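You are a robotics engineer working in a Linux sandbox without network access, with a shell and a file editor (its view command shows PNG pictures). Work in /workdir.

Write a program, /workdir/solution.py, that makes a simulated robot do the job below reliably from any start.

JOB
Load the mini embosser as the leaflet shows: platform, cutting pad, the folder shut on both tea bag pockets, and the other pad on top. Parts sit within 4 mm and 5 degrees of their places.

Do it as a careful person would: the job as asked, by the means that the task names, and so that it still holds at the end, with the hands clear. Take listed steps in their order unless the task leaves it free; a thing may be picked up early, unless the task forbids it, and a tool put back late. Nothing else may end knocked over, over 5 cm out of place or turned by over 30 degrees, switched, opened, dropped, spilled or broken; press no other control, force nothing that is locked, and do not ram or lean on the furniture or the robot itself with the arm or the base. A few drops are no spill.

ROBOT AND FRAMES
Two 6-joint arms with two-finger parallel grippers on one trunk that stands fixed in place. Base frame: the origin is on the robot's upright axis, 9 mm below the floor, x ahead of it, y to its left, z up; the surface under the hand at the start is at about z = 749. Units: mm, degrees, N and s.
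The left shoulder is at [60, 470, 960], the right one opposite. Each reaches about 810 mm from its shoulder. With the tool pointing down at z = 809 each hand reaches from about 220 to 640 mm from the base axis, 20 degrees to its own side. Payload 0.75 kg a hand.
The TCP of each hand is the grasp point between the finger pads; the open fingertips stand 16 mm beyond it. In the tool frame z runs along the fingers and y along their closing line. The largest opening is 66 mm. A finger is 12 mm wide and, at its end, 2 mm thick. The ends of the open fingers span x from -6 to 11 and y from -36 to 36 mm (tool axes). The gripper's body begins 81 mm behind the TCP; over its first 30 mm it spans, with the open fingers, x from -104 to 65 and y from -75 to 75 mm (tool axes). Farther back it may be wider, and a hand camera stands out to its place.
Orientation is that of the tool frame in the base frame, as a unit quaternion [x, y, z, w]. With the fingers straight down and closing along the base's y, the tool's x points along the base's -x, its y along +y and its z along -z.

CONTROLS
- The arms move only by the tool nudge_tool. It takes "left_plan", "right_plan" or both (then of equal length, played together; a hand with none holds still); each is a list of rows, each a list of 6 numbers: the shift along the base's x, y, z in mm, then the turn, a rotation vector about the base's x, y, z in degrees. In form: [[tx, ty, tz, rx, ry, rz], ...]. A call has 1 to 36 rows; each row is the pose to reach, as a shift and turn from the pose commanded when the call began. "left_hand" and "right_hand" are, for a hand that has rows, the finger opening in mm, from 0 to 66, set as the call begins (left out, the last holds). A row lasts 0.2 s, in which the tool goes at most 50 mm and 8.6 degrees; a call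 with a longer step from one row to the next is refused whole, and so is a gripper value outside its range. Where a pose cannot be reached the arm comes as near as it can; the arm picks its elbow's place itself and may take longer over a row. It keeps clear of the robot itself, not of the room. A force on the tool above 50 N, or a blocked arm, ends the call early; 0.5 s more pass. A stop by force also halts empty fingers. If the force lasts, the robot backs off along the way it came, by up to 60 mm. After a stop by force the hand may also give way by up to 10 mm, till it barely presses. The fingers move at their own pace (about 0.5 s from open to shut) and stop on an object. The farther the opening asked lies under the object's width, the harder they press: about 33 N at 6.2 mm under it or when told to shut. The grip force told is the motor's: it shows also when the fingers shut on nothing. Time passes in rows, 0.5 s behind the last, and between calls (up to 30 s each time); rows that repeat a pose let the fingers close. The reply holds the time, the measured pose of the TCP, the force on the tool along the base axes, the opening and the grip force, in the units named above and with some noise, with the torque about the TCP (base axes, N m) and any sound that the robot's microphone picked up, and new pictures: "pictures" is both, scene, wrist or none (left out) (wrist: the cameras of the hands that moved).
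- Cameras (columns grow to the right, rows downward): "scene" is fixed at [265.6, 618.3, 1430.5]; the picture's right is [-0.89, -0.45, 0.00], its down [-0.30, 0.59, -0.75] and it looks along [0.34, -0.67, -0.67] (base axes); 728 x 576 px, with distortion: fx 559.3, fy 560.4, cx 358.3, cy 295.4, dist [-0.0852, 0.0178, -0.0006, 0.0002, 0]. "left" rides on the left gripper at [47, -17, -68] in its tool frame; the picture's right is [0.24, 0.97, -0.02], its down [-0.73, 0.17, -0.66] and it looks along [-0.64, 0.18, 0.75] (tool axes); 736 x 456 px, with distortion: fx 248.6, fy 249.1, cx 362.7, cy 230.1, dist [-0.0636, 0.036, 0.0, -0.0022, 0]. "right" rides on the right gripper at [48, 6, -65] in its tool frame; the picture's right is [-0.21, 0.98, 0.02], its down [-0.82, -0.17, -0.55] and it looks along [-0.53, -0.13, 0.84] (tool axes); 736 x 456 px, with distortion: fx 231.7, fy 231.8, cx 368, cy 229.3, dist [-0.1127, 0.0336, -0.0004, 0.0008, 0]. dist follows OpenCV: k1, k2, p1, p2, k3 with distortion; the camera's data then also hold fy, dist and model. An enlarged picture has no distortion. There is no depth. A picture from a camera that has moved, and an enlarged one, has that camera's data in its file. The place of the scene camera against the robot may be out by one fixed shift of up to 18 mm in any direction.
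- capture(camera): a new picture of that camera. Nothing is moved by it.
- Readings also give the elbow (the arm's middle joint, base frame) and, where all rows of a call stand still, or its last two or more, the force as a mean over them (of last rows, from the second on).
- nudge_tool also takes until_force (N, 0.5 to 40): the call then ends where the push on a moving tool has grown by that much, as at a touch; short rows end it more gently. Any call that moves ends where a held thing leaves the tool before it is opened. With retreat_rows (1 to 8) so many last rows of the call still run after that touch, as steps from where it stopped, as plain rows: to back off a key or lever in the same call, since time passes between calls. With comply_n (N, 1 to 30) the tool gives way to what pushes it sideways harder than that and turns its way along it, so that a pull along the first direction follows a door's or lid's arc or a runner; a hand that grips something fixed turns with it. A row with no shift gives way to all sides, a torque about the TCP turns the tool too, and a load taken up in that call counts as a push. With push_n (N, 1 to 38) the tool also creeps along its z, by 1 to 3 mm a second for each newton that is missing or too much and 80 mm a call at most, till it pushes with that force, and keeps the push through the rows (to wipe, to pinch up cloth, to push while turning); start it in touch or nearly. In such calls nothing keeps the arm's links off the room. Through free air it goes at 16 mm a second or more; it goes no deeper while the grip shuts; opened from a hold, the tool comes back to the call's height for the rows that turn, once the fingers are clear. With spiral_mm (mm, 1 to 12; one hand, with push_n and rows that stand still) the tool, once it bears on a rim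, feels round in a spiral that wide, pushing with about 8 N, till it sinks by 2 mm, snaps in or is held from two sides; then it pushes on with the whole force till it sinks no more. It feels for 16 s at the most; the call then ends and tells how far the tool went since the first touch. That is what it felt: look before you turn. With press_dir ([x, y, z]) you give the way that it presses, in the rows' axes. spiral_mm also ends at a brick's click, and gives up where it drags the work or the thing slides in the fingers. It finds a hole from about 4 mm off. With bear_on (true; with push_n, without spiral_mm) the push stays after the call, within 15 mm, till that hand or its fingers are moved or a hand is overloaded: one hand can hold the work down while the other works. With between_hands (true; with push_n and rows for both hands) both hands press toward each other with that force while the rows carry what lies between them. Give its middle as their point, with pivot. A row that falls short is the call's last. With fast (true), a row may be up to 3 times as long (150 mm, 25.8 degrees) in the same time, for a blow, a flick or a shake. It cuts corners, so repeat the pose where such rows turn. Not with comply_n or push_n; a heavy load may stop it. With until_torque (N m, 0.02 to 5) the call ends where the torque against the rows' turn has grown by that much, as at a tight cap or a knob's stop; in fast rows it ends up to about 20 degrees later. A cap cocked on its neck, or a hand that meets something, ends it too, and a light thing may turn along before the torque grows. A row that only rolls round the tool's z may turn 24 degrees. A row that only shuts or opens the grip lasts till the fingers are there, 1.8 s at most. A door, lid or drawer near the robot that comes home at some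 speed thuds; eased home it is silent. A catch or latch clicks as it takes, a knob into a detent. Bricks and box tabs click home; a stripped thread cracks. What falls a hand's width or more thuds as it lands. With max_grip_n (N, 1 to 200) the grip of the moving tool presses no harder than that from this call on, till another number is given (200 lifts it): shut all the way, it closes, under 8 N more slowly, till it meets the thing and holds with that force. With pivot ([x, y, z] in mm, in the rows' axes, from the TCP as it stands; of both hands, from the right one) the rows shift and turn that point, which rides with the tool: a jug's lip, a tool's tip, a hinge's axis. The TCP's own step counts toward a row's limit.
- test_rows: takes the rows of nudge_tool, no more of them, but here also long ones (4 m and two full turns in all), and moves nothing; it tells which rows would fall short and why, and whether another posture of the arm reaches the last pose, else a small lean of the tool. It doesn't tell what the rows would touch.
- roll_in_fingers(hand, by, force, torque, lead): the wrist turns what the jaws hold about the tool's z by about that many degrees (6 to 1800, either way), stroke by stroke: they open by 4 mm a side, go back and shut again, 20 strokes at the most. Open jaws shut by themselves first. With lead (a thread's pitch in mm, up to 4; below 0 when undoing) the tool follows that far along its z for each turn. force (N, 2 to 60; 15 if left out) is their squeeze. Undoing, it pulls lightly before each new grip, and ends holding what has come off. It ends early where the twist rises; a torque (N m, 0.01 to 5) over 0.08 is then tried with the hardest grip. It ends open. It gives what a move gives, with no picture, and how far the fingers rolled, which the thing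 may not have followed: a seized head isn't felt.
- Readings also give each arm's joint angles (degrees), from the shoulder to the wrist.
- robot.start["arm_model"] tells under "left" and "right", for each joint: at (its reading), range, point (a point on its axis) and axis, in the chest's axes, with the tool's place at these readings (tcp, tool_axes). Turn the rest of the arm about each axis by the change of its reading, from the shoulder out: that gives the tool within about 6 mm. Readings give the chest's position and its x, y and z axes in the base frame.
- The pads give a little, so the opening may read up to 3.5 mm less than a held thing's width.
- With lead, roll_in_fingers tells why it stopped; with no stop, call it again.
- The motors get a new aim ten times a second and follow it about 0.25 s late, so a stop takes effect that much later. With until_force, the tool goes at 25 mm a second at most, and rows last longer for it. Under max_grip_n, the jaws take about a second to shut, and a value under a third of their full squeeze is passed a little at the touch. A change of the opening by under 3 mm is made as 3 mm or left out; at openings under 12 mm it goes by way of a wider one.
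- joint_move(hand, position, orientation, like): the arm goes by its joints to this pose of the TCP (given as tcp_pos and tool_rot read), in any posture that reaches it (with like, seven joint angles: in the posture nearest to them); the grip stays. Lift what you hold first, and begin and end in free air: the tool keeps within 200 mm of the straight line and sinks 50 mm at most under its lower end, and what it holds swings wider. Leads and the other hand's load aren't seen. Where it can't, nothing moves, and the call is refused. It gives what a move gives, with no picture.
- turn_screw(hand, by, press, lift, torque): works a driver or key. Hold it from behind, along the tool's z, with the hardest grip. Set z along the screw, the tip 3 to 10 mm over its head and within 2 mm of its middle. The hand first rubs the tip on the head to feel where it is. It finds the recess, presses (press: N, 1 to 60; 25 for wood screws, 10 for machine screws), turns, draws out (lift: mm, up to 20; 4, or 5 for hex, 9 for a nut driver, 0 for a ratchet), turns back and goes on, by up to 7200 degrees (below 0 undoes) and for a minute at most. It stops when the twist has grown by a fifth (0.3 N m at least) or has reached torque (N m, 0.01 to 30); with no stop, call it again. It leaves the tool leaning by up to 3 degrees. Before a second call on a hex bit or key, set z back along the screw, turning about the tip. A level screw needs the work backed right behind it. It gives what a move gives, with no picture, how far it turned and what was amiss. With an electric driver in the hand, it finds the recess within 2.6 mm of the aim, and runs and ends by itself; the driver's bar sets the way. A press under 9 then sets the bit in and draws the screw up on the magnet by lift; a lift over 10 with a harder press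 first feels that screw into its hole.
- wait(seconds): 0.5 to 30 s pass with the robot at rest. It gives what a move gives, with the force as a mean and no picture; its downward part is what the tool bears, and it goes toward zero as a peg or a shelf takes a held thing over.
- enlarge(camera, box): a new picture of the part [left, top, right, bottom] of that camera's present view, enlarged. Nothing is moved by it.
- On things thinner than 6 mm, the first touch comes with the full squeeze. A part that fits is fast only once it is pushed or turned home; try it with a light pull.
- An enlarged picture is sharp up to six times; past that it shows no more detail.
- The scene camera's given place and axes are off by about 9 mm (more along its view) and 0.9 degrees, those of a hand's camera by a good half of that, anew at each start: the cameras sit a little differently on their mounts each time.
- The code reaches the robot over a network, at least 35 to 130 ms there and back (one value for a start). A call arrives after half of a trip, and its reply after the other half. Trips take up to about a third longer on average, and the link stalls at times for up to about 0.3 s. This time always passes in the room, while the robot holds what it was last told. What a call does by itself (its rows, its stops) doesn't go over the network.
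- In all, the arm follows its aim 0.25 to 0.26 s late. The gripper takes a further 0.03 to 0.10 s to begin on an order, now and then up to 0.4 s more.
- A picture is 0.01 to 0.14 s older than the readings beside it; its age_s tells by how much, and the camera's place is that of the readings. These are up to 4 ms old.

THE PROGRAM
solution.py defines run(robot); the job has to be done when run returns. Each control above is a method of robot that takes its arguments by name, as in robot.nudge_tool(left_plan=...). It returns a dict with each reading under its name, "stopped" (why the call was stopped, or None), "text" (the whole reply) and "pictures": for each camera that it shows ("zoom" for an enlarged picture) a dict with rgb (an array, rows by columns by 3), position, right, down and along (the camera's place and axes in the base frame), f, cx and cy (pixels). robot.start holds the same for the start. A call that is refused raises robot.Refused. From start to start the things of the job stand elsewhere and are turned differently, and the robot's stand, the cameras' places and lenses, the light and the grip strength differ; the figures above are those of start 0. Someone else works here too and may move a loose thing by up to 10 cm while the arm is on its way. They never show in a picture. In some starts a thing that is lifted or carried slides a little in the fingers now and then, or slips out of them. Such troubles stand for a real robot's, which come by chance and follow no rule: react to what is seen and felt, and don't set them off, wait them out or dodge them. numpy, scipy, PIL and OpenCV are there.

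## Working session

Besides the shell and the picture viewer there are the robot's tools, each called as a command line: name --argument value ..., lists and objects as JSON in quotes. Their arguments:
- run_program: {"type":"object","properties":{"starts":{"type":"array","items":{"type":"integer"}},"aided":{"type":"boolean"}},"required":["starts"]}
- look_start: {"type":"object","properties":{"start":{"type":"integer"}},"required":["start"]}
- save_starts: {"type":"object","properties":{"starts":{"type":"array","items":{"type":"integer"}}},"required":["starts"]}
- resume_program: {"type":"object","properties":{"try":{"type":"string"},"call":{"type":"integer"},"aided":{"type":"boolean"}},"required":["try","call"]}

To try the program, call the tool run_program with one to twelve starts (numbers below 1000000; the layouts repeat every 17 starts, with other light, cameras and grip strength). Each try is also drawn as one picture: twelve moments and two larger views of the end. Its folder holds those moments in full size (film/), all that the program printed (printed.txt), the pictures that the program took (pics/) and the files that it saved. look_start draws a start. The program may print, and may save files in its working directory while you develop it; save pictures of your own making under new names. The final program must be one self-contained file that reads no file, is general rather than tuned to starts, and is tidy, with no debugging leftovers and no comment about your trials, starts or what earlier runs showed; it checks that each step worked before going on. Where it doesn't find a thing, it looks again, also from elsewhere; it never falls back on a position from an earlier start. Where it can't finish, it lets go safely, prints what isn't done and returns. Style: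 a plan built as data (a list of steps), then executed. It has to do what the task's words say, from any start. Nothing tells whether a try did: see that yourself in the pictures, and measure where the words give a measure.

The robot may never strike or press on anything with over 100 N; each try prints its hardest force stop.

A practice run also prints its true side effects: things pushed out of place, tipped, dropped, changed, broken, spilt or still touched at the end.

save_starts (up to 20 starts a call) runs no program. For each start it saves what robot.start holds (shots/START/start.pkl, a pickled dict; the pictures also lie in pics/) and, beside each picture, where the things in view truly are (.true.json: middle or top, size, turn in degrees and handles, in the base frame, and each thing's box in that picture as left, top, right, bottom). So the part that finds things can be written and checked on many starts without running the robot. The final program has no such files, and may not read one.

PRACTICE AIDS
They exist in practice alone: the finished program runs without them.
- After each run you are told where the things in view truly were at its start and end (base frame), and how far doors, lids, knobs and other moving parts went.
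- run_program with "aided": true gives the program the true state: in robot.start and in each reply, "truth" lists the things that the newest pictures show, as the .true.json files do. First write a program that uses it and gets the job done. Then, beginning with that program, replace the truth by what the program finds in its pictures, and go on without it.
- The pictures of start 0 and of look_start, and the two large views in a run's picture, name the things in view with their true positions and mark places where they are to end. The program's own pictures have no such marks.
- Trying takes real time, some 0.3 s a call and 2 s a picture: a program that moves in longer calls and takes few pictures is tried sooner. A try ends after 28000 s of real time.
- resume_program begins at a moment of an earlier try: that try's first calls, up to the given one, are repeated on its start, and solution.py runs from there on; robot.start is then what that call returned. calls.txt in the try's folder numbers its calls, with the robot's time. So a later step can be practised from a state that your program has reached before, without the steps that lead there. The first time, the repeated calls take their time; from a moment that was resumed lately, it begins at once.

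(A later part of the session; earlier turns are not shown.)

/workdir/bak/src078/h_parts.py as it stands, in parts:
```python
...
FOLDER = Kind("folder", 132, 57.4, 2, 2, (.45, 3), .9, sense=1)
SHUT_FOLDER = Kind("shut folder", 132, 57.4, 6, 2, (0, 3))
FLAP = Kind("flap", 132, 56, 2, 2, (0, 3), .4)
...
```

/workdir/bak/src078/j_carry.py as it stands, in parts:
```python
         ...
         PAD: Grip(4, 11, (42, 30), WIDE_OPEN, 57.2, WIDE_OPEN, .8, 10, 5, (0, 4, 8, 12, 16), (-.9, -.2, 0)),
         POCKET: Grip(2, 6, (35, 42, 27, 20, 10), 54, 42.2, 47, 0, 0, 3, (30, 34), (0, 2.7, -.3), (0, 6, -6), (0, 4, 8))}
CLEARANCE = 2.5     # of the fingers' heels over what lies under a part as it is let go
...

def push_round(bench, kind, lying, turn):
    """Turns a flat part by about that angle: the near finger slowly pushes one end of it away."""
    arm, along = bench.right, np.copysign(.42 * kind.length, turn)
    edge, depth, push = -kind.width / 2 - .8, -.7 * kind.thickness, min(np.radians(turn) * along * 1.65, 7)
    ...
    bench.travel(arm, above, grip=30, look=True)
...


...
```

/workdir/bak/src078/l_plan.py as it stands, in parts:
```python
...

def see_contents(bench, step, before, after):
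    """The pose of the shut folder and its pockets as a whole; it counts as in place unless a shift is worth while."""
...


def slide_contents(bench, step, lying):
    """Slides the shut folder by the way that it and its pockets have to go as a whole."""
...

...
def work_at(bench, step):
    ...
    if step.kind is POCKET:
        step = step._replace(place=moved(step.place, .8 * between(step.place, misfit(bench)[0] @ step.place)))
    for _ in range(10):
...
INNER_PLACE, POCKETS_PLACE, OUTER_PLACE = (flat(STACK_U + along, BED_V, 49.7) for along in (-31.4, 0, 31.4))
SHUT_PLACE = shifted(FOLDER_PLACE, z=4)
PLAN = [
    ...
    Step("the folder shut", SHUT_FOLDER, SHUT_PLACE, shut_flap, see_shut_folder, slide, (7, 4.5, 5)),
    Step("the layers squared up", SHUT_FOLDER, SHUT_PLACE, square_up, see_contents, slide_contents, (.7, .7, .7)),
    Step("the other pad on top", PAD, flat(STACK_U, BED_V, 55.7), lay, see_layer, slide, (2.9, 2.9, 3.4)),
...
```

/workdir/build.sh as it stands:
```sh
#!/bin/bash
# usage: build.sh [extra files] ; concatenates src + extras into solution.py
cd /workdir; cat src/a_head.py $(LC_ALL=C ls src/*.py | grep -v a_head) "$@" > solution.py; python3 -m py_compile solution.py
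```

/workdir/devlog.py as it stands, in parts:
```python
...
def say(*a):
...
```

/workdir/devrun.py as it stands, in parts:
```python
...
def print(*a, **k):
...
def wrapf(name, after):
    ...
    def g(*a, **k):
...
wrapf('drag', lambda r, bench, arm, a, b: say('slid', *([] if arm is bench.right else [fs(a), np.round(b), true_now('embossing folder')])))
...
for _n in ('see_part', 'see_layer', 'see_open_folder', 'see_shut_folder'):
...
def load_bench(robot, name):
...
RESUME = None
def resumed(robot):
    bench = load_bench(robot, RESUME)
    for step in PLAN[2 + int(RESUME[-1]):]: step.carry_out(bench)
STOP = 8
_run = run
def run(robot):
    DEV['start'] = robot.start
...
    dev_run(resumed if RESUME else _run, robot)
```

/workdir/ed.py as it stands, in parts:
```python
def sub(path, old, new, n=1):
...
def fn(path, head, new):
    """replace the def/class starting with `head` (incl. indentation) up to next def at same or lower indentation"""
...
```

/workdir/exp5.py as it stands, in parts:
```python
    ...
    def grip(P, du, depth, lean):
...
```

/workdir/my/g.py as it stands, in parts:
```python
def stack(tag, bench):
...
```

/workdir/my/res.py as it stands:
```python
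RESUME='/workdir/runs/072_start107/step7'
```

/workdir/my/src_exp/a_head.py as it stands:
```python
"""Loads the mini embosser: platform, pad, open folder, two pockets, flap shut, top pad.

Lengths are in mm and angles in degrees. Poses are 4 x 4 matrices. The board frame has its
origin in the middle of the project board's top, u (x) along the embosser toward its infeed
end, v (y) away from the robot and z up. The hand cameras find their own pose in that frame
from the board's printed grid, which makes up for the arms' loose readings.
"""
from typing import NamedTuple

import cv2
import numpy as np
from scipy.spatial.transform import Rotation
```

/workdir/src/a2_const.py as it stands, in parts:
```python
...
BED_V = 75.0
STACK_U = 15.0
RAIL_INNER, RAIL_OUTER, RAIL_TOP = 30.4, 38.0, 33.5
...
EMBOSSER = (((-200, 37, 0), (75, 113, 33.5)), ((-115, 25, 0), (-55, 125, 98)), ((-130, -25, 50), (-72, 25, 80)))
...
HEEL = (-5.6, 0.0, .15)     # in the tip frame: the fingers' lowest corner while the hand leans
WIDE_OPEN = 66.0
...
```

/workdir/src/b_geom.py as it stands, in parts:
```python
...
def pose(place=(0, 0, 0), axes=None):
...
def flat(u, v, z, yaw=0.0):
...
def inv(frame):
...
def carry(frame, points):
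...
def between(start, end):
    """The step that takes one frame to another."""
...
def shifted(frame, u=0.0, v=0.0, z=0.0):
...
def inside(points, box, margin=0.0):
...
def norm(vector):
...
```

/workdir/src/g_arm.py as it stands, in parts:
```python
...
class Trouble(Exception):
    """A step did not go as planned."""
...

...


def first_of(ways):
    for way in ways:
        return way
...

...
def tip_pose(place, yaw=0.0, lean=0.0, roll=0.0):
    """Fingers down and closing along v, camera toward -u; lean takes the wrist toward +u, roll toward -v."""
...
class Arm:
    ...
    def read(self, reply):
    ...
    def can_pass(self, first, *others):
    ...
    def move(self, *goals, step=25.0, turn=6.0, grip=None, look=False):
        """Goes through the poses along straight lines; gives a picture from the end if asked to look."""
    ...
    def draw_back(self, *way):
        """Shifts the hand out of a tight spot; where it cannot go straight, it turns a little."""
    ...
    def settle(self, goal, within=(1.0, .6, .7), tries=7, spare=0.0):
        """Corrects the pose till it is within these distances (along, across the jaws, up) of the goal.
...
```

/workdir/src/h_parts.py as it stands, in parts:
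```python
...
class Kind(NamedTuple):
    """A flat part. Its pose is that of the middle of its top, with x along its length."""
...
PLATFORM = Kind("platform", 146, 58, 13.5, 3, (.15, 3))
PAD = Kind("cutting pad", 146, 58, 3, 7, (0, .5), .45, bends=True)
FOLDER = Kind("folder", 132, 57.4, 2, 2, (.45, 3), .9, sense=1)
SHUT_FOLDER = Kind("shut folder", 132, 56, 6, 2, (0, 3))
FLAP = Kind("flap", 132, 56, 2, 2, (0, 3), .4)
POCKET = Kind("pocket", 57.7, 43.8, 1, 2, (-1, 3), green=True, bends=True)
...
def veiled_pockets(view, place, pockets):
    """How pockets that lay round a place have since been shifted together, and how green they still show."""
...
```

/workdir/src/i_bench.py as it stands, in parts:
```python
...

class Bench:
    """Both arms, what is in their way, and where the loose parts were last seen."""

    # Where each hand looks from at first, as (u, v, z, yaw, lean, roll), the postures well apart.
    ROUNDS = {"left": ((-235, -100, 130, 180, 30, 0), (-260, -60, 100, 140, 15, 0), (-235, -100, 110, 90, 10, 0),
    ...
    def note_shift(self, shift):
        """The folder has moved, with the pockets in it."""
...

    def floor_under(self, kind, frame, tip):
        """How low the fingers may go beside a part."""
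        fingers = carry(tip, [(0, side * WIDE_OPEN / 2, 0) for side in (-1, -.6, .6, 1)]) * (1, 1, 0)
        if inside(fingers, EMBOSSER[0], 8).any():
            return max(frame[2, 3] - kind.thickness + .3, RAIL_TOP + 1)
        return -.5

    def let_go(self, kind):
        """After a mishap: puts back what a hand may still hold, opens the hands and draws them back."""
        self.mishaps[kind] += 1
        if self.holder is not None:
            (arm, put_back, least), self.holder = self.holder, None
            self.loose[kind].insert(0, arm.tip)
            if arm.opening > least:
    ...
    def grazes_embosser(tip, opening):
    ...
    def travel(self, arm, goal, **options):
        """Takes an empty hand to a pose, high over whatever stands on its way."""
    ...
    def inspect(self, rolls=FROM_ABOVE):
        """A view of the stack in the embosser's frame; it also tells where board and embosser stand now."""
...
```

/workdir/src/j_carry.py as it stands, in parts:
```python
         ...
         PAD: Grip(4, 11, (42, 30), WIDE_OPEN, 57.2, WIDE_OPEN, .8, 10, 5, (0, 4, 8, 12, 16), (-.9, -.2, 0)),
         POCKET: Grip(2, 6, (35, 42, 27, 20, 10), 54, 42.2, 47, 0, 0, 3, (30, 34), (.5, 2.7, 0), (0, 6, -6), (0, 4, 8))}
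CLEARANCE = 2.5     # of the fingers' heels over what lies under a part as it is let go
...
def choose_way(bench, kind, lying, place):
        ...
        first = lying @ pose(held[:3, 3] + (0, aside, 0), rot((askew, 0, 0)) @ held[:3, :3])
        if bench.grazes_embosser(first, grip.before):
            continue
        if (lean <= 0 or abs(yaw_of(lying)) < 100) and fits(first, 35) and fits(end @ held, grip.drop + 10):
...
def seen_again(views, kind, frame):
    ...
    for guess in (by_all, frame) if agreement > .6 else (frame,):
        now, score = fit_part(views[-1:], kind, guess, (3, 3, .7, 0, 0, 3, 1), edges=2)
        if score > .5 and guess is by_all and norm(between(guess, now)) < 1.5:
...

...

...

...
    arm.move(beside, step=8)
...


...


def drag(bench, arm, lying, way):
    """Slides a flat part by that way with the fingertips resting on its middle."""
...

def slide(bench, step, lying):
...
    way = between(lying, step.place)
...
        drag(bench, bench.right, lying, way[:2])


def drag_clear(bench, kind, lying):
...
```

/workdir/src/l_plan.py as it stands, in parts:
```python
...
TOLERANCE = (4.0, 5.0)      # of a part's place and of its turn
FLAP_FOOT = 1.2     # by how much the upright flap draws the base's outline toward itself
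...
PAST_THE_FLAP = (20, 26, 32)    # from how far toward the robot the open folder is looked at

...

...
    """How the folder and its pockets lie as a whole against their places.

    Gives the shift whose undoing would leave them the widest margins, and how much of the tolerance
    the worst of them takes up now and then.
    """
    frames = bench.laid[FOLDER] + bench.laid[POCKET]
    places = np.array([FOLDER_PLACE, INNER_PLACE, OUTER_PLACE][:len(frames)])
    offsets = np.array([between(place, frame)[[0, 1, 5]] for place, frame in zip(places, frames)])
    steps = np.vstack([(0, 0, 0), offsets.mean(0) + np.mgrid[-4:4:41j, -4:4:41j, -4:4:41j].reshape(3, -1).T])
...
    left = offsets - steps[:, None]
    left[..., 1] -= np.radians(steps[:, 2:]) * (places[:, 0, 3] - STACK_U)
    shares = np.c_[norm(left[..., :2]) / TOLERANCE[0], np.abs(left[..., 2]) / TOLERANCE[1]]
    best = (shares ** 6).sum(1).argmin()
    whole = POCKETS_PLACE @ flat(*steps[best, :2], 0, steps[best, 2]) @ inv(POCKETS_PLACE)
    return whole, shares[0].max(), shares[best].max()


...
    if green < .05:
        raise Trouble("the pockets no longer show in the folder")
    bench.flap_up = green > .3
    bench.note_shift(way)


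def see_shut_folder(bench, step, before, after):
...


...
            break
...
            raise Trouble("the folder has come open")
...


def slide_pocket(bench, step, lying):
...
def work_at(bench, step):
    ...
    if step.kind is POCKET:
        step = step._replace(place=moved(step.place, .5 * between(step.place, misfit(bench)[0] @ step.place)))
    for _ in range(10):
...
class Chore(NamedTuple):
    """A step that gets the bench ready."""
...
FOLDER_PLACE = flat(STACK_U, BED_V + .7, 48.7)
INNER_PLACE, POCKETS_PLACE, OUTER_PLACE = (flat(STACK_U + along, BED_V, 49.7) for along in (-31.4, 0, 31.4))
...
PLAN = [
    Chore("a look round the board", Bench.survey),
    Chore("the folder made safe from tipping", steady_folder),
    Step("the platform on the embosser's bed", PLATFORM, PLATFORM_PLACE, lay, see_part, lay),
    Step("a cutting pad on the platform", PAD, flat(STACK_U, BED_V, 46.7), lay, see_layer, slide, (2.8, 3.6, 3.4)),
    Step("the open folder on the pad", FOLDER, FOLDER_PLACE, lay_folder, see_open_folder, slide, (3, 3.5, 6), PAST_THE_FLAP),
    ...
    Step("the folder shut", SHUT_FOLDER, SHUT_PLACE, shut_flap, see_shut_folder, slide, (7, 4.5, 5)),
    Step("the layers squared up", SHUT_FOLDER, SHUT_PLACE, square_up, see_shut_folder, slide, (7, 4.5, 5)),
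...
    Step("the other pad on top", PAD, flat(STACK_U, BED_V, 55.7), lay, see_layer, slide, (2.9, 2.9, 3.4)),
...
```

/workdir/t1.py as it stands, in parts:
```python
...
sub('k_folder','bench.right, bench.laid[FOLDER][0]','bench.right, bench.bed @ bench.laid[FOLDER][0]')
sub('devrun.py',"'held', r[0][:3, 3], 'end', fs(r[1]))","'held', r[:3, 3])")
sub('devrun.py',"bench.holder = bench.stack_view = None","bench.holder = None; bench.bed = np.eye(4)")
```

```bash
cd /workdir && cp -r src bak/src078 && python3 - <<'EOF'
from ed import *
sub('h_', 'Kind("shut folder", 132, 57.4, 6', 'Kind("shut folder", 132, 56, 6')
fn('j_', 'def push_round(', '''
def push_across(bench, kind, lying, along, way):
    """Slowly pushes a flat part sideways at one point of its length, with the other finger over or beside the stack."""
    arm, side = bench.right, -np.sign(way)
    opening, near_rolls, far_rolls = (30, (30, 38), ()) if bench.flap_up else (WIDE_OPEN, (16, 24), (-6, 0, 4, 8, 12))
    edge, depth = side * kind.width / 2, -.7 * kind.thickness
    clear_below = carry(inv(bench.bed) @ lying, (along, 0, 0))[1] < BED_V + 3

    def at(v, z, lean, roll):
        return lying @ tip_pose((along, edge + v, z), 0, lean, roll) @ inv(shifted(pose(HEEL), v=side * opening / 2))

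    ways = ((at(3 * side, 20, lean, roll + 4), at(3 * side, depth, lean, roll), at(way, depth, lean, roll))
            for roll, lean in product(far_rolls if side > 0 else near_rolls, (42, 30, 50)) if side * roll <= 0 or clear_below)
    above, beside, end = first_of(poses for poses in ways if arm.can_pass(*poses))
    bench.travel(arm, above, grip=opening, look=True)
    arm.settle(above, (3, 1, 3), tries=2)
    arm.move(beside, step=8)
    arm.settle(beside, (3, 1, .1 * kind.thickness + .25))
    arm.move(end, step=1.5)
    if side * between(end, arm.tip)[1] > .4:
        arm.move(end, step=1.5)
    arm.move(beside, step=3)
    arm.draw_back(8, -8 * (side < 0), 25)


def push_ends(bench, kind, lying, place):
    """Pushes each end of a part across to its place, if it can; it then turns about the other. Tells whether it did any."""
    way, pushed = between(lying, place), False
    for along in (kind.length / 3, -kind.length / 3):
        across = way[1] + along * np.radians(way[5])
        if abs(across) > .6:
            with suppress(OutOfReach):
                push_across(bench, kind, lying, along, across)
                pushed = True
    return pushed
''')
fn('j_', 'def slide(', '''
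def slide(bench, step, lying):
    """Pushes a part to its place from the side where that serves, as dragging it may take along what lies under it."""
    way = between(lying, step.place)
    along, across, turn = np.abs(way[[0, 1, 5]]) / step.leeway
    if along > max(across, turn) or abs(way[1]) > 6 or not push_ends(bench, step.kind, lying, step.place):
        drag(bench, bench.right, lying, way[:2])
''')
sub('g_', '''def first_of(ways):
    for way in ways:
        return way
    raise Trouble("it is out of the arm's reach")''', '''class OutOfReach(Trouble):
    """None of the ways to do something suits the arm."""


def first_of(ways):
    for way in ways:
        return way
    raise OutOfReach("it is out of the arm's reach")''')
fn('l_', 'def misfit(', '''
def misfit(bench, lengthwise=True):
    """How the folder and its pockets lie as a whole against their places.

    Gives the shift whose undoing would leave them the widest margins, and how much of the tolerance
    the worst of them takes up now and then.
    """
    frames = bench.laid[FOLDER] + bench.laid[POCKET]
    places = np.array([FOLDER_PLACE, INNER_PLACE, OUTER_PLACE][:len(frames)])
    offsets = np.array([between(place, frame)[[0, 1, 5]] for place, frame in zip(places, frames)])
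    steps = np.vstack([(0, 0, 0), offsets.mean(0) + np.mgrid[-4:4:41j, -4:4:41j, -4:4:41j].reshape(3, -1).T])
    steps[:, 0] *= lengthwise
    left = offsets - steps[:, None]
    left[..., 1] -= np.radians(steps[:, 2:]) * (places[:, 0, 3] - STACK_U)
    shares = np.c_[norm(left[..., :2]) / TOLERANCE[0], np.abs(left[..., 2]) / TOLERANCE[1]]
    best = (shares ** 6).sum(1).argmin()
    whole = POCKETS_PLACE @ flat(*steps[best, :2], 0, steps[best, 2]) @ inv(POCKETS_PLACE)
    return whole, shares[0].max(), shares[best].max()
''')
fn('l_', 'def see_shut_folder(', '''
def follow_folder(bench, view):
    """Notes whether the flap lies on the pockets, and where they show the folder to have got to."""
    way, green = veiled_pockets(view, POCKETS_PLACE, bench.laid[POCKET])
    if green < .05:
        raise Trouble("the pockets no longer show in the folder")
    bench.flap_up = green > .3
    bench.note_shift(way)


def see_shut_folder(bench, step, before, after):
    follow_folder(bench, after)
    return None if bench.flap_up else bench.laid[FOLDER][0] @ ON_THE_FLAP
''')
fn('l_', 'def see_contents(', '''
def trim_folder(bench):
    """Slides the shut folder till it and its pockets lie well within their tolerance."""
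    for _ in range(5):
        (sideways, now, then), (whole, _, at_best) = misfit(bench, False), misfit(bench)
        folder = bench.laid[FOLDER][0]
        lying, pushed, dragged = (bench.bed @ inv(way) @ folder @ ON_THE_FLAP for way in (np.eye(4), sideways, whole))
        if then > max(.88, at_best + .08):
            drag(bench, bench.right, lying, between(lying, dragged)[:2])
        elif now < max(.72, then + .08) or not push_ends(bench, SHUT_FOLDER, lying, pushed):
            break
        follow_folder(bench, bench.inspect())
        if bench.flap_up:
            raise Trouble("the folder has come open")
    if misfit(bench)[1] > 1:
        print("The pockets could not be brought wholly within their tolerance.")
''')
fn('l_', 'def slide_contents(', '')
sub('l_', 'SHUT_PLACE = shifted(FOLDER_PLACE, z=4)', 'SHUT_PLACE = FOLDER_PLACE @ ON_THE_FLAP')
sub('l_', "PAST_THE_FLAP =", "ON_THE_FLAP = pose((0, -.7, 4))     # from the open folder's frame, which takes in its hinge, to the shut one's\nPAST_THE_FLAP =")
sub('l_', '''square_up, see_contents, slide_contents, (.7, .7, .7)),''', '''square_up, see_shut_folder, slide, (7, 4.5, 5)),
    Chore("the pockets trimmed to their places", trim_folder),''')
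sub('l_', '.8 * between(step.place, misfit', '.5 * between(step.place, misfit')
sub('j_', '(30, 34), (0, 2.7, -.3)', '(30, 34), (.5, 2.7, 0)')
sub('devrun.py', "wrapf('push_round', lambda r, *a: say('pushed'))", "wrapf('push_across', lambda r, bench, kind, lying, along, way: say('pushed %.0f %.1f' % (along, way)))")
sub('devrun.py', ", 'see_contents')", ")")
sub('devrun.py', "wrapf('misfit', lambda r, bench: say('misfit', between(POCKETS_PLACE, r[0] @ POCKETS_PLACE)[[0, 1, 5]].round(1), *np.round(r[1:], 2)) if bench.laid[SHUT_FOLDER] else 0)", "wrapf('misfit', lambda r, bench, *a: say('misfit', between(POCKETS_PLACE, r[0] @ POCKETS_PLACE)[[0, 1, 5]].round(1), *np.round(r[1:], 2)) if a else 0)")
sub('devrun.py', "del PLAN[2 + STOP:]", "del PLAN[2 + STOP + (STOP > 6):]")
import re
s=open('src/l_plan.py').read(); open('src/l_plan.py','w').write(re.sub(r'\n{4,}','\n\n\n',s))
s=open('my/g.py').read()
s=s[:s.index('def shift_folder')]+'''
def resumed(robot):
    bench = load_bench(robot, RESUME)
    step = PLAN[-3]
    now = see_shut_folder(bench, step, None, bench.inspect())
    stack('start', bench)
    for ask in ((1.5, 0), (-1.5, 2), (0, -3), (-1.5, 1), (1, 2), (1, -3), (-1, 1)):
        was = now
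        push_ends(bench, SHUT_FOLDER, bench.bed @ now, bench.bed @ now @ flat(0, ask[0], 0, ask[1]))
        now = see_shut_folder(bench, step, None, bench.inspect())
        w = between(was, now)
        stack('TRIAL %s %s ends %.1f %.1f' % (ask, w[[0, 1, 5]].round(1), w[1] + .77 * w[5], w[1] - .77 * w[5]), bench)
'''
open('my/g.py','w').write(s)
EOF
./build.sh devlog.py devrun.py my/g.py my/res.py
```

```text
(no output)
```

resume_program --try "072_start107" --call 194 --aided true

```text
start 107: the program ran to its end; ended at 631 s after 91 calls; force stops 0; side effects: none; picture: runs/079_start107/film.png
truly, at the start (base frame, mm): mini platform middle [443.0, -326.0, 750.0], turned -95.0 degrees; mini cutting pad middle [364.0, -317.0, 754.0], turned -93.0 degrees; mini embossing folder middle [259.0, 142.0, 756.0], turned -92.0 degrees; small tea bag pocket middle [260.0, -19.0, 753.0], turned -87.0 degrees; small tea bag pocket middle [256.0, -133.0, 753.0], turned -95.0 degrees; mini cutting pad middle [261.0, -314.0, 754.0], turned -91.0 degrees; mini crank middle [425.0, -7.0, 809.0], turned to -0.0 degrees (shut 0.0, open 360.0); mini folder flap middle [316.0, 140.0, 756.0], turned to 180.0 degrees (shut 0.0, open 180.0); mini embosser middle [445.0, -37.0, 792.0], turned -92.0 degrees; mini roller middle [445.0, -14.0, 762.0], turned to -0.0 degrees (shut 0.0, open 360.0); grey project board middle [368.0, -97.0, 743.0], turned -92.0 degrees; leaflet middle [664.0, -144.0, 863.0], turned -90.0 degrees
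truly, at the end (base frame, mm): mini platform middle [442.0, -116.0, 780.0], turned -92.0 degrees; mini cutting pad middle [442.0, -114.0, 788.0], turned -92.0 degrees; mini embossing folder middle [444.0, -113.0, 790.0], turned -91.0 degrees; small tea bag pocket middle [444.0, -82.0, 792.0], turned -90.0 degrees; small tea bag pocket middle [443.0, -146.0, 792.0], turned -91.0 degrees; mini cutting pad middle [261.0, -314.0, 754.0], turned -91.0 degrees; mini folder flap middle [444.0, -113.0, 794.0], turned to -0.0 degrees (shut 0.0, open 180.0); mini embosser middle [445.0, -37.0, 792.0], turned -92.0 degrees; mini crank middle [425.0, -7.0, 809.0], turned to -0.2 degrees (shut 0.0, open 360.0); grey project board middle [368.0, -97.0, 743.0], turned -92.0 degrees; mini roller middle [445.0, -14.0, 762.0], turned to -0.2 degrees (shut 0.0, open 360.0); leaflet middle [664.0, -144.0, 863.0], turned -90.0 degrees
truly, parts that move: mini crank turns from 0 (shut) to 360 (open) degrees: -0 at the start, -0.2 to -0 on the way, -0.2 at the end; mini folder flap turns from 0 (shut) to 180 (open) degrees: 180 at the start, -0 to 180 on the way, -0 at the end; mini roller turns from 0 (shut) to 360 (open) degrees: -0 at the start, -0.2 to -0 on the way, -0.2 at the end
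```

```bash
cd /workdir && cut -c1-200 runs/079_start107/dev.txt | head -40
```

```text
[1] CHECK shut folder [14.1 73.9 52.7] -0.4 t0 TRUE[13. 74. 47.] 0.0 t0   
[1] start pad(-0.6 -0.5 0) poc(-32.6 -1.6 1) poc(32.5 -1.3 0)
[7] pushed 44 1.5
[14] pushed -44 1.5
[16] CHECK shut folder [14.1 76.9 52.7] -0.4 t0 TRUE[13. 76. 47.] 0.0 t0   
[16] TRIAL (1.5, 0) [0. 3. 0.] ends 3.0 3.0 pad(-0.6 -0.5 0) poc(-31.7 1.5 1) poc(32.4 1.7 0)
[29] pushed -44 -3.0
[31] CHECK shut folder [14.6 75.4 52.7] 1.9 t0 TRUE[13. 75. 47.] 1.0 t0   
[31] TRIAL (-1.5, 2) [ 0.4 -1.5  2.2] ends 0.2 -3.3 pad(-0.6 -0.5 0) poc(-31.6 -1.5 2) poc(32.4 0.7 2)
[37] pushed 44 -2.3
[45] pushed -44 2.3
[47] CHECK shut folder [14.1 77.4 52.7] -1.1 t0 TRUE[13. 76. 47.] -2.0 t0   
[47] TRIAL (0, -3) [-0.5  2.  -3. ] ends -0.3 4.3 pad(-0.6 -0.5 0) poc(-31.7 1.5 0) poc(32.4 0.7 -1)
[52] pushed 44 -0.7
[59] pushed -44 -2.3
[61] CHECK shut folder [14.  75.4 52.7] 0.4 t0 TRUE[13. 75. 47.] 0.0 t0   
[61] TRIAL (-1.5, 1) [-0.1 -2.   1.5] ends -0.9 -3.2 pad(-0.6 -0.5 0) poc(-31.6 0.5 1) poc(32.4 -0.3 0)
[66] pushed 44 2.5
[68] CHECK shut folder [13.  76.9 52.7] 2.6 t0 TRUE[12. 76. 47.] 3.0 t0   
[68] TRIAL (1, 2) [-1.   1.5  2.2] ends 3.2 -0.3 pad(-0.6 -0.5 0) poc(-32.6 -0.6 4) poc(31.3 3.7 3)
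[74] pushed 44 -1.3
[82] pushed -44 3.3
[84] CHECK shut folder [13.6 78.  52.7] -0.4 t0 TRUE[13. 78. 47.] 0.0 t0   
[84] TRIAL (1, -3) [ 0.6  1.1 -3. ] ends -1.2 3.4 pad(-0.6 -0.5 0) poc(-32.7 2.4 0) poc(31.3 2.7 0)
[89] pushed -44 -1.8
[91] CHECK shut folder [14.  77.4 52.7] 1.1 t0 TRUE[13. 77. 47.] 1.0 t0   
[91] TRIAL (-1, 1) [ 0.4 -0.5  1.5] ends 0.6 -1.7 pad(-0.6 -0.5 0) poc(-32.6 0.4 2) poc(31.4 1.7 1)
[91] cpu 13.427357899
```

```bash
cd /workdir && python3 - <<'EOF'
from ed import *
sub('j_', 'at(way, depth, lean, roll))', 'at(.85 * way, depth, lean, roll))')
fn('i_', '    def floor_under(', '''
    def floor_under(self, kind, frame, tip):
        """How low the fingers may go beside a part."""
        fingers = carry(tip, [(0, side * (kind.width / 2 + out), -6) for side, out in product((-1, 1), (0, 8))]) * (1, 1, 0)
        if inside(fingers, EMBOSSER[0], 8).any():
            return max(frame[2, 3] - kind.thickness + .3, RAIL_TOP + 1)
        for other, stand in self.stands:
            along, across, _ = np.abs(carry(inv(stand), fingers)).T
            over_sticks = (np.abs(along - STICKS_APART[other] / 2) < 18) & (across < other.width / 2)
            if over_sticks.any() and norm(between(frame, stand)[:2]) > 8:
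                return stand[2, 3] - other.thickness - .5
        return -.5
''')
sub('i_', "\n\n\nclass Bench", "\nSTICKS_APART = {PLATFORM: 100, PAD: 100, POCKET: 30}     # those on which a part lies raised\n\n\nclass Bench")
sub('j_', '''        if bench.grazes_embosser(first, grip.before):
            continue''', '''        if bench.grazes_embosser(first, grip.before) or bench.floor_under(kind, lying, first) > lying[2, 3] - 1.2:
            continue''')
sub('j_', '(3, 3, .7, 0, 0, 3, 1), edges=2', '(3, 3, .7, 0, 0, 3, 1 + loose), edges=2')
EOF
grep -n "def outline" -A14 src/h_parts.py; ./build.sh devlog.py devrun.py
```

```text
32:def outline(kind, frame, eye, bow=0.0):
33-    """Probes round a part as seen from the eye: its far, near, right and left edge."""
34-    eye, probes = carry(inv(frame), eye), []
35-    half = np.array([kind.length, kind.width, 0]) / 2
36-    for out in np.array([(0, 1, 0), (0, -1, 0), (1, 0, 0), (-1, 0, 0)]):
37-        along = np.abs(out[[1, 0, 2]]) * half
38-        edge = stroke(out * half - along, out * half + along, out, 3.5, kind.corner)
39-        if (eye - out * half) @ out > 0:
40-            edge[::1 if kind.thickness < 5 else 2, :, 2] -= kind.thickness
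41-        edge[..., 2] -= kind.bends * bow * np.abs(edge[..., 0] / half[0]) ** 1.6
42-        probes.append(edge)
43-    return [carry(frame, edge) for edge in probes]
44-
45-
46-def fit_part(views, kind, frame, doubt, reaches=(7, 4, 3), edges=3, faint=0):
```

```bash
cd /workdir && python3 - <<'EOF'
from ed import *
sub('j_', '''        if bench.grazes_embosser(first, grip.before) or bench.floor_under(kind, lying, first) > lying[2, 3] - 1.2:
            continue''', '''        room = lying[2, 3] - bench.floor_under(kind, lying, first)
        if room < .4 * kind.thickness or bench.grazes_embosser(first, grip.before):
            continue''')
EOF
./build.sh devlog.py devrun.py
```

```text
(no output)
```

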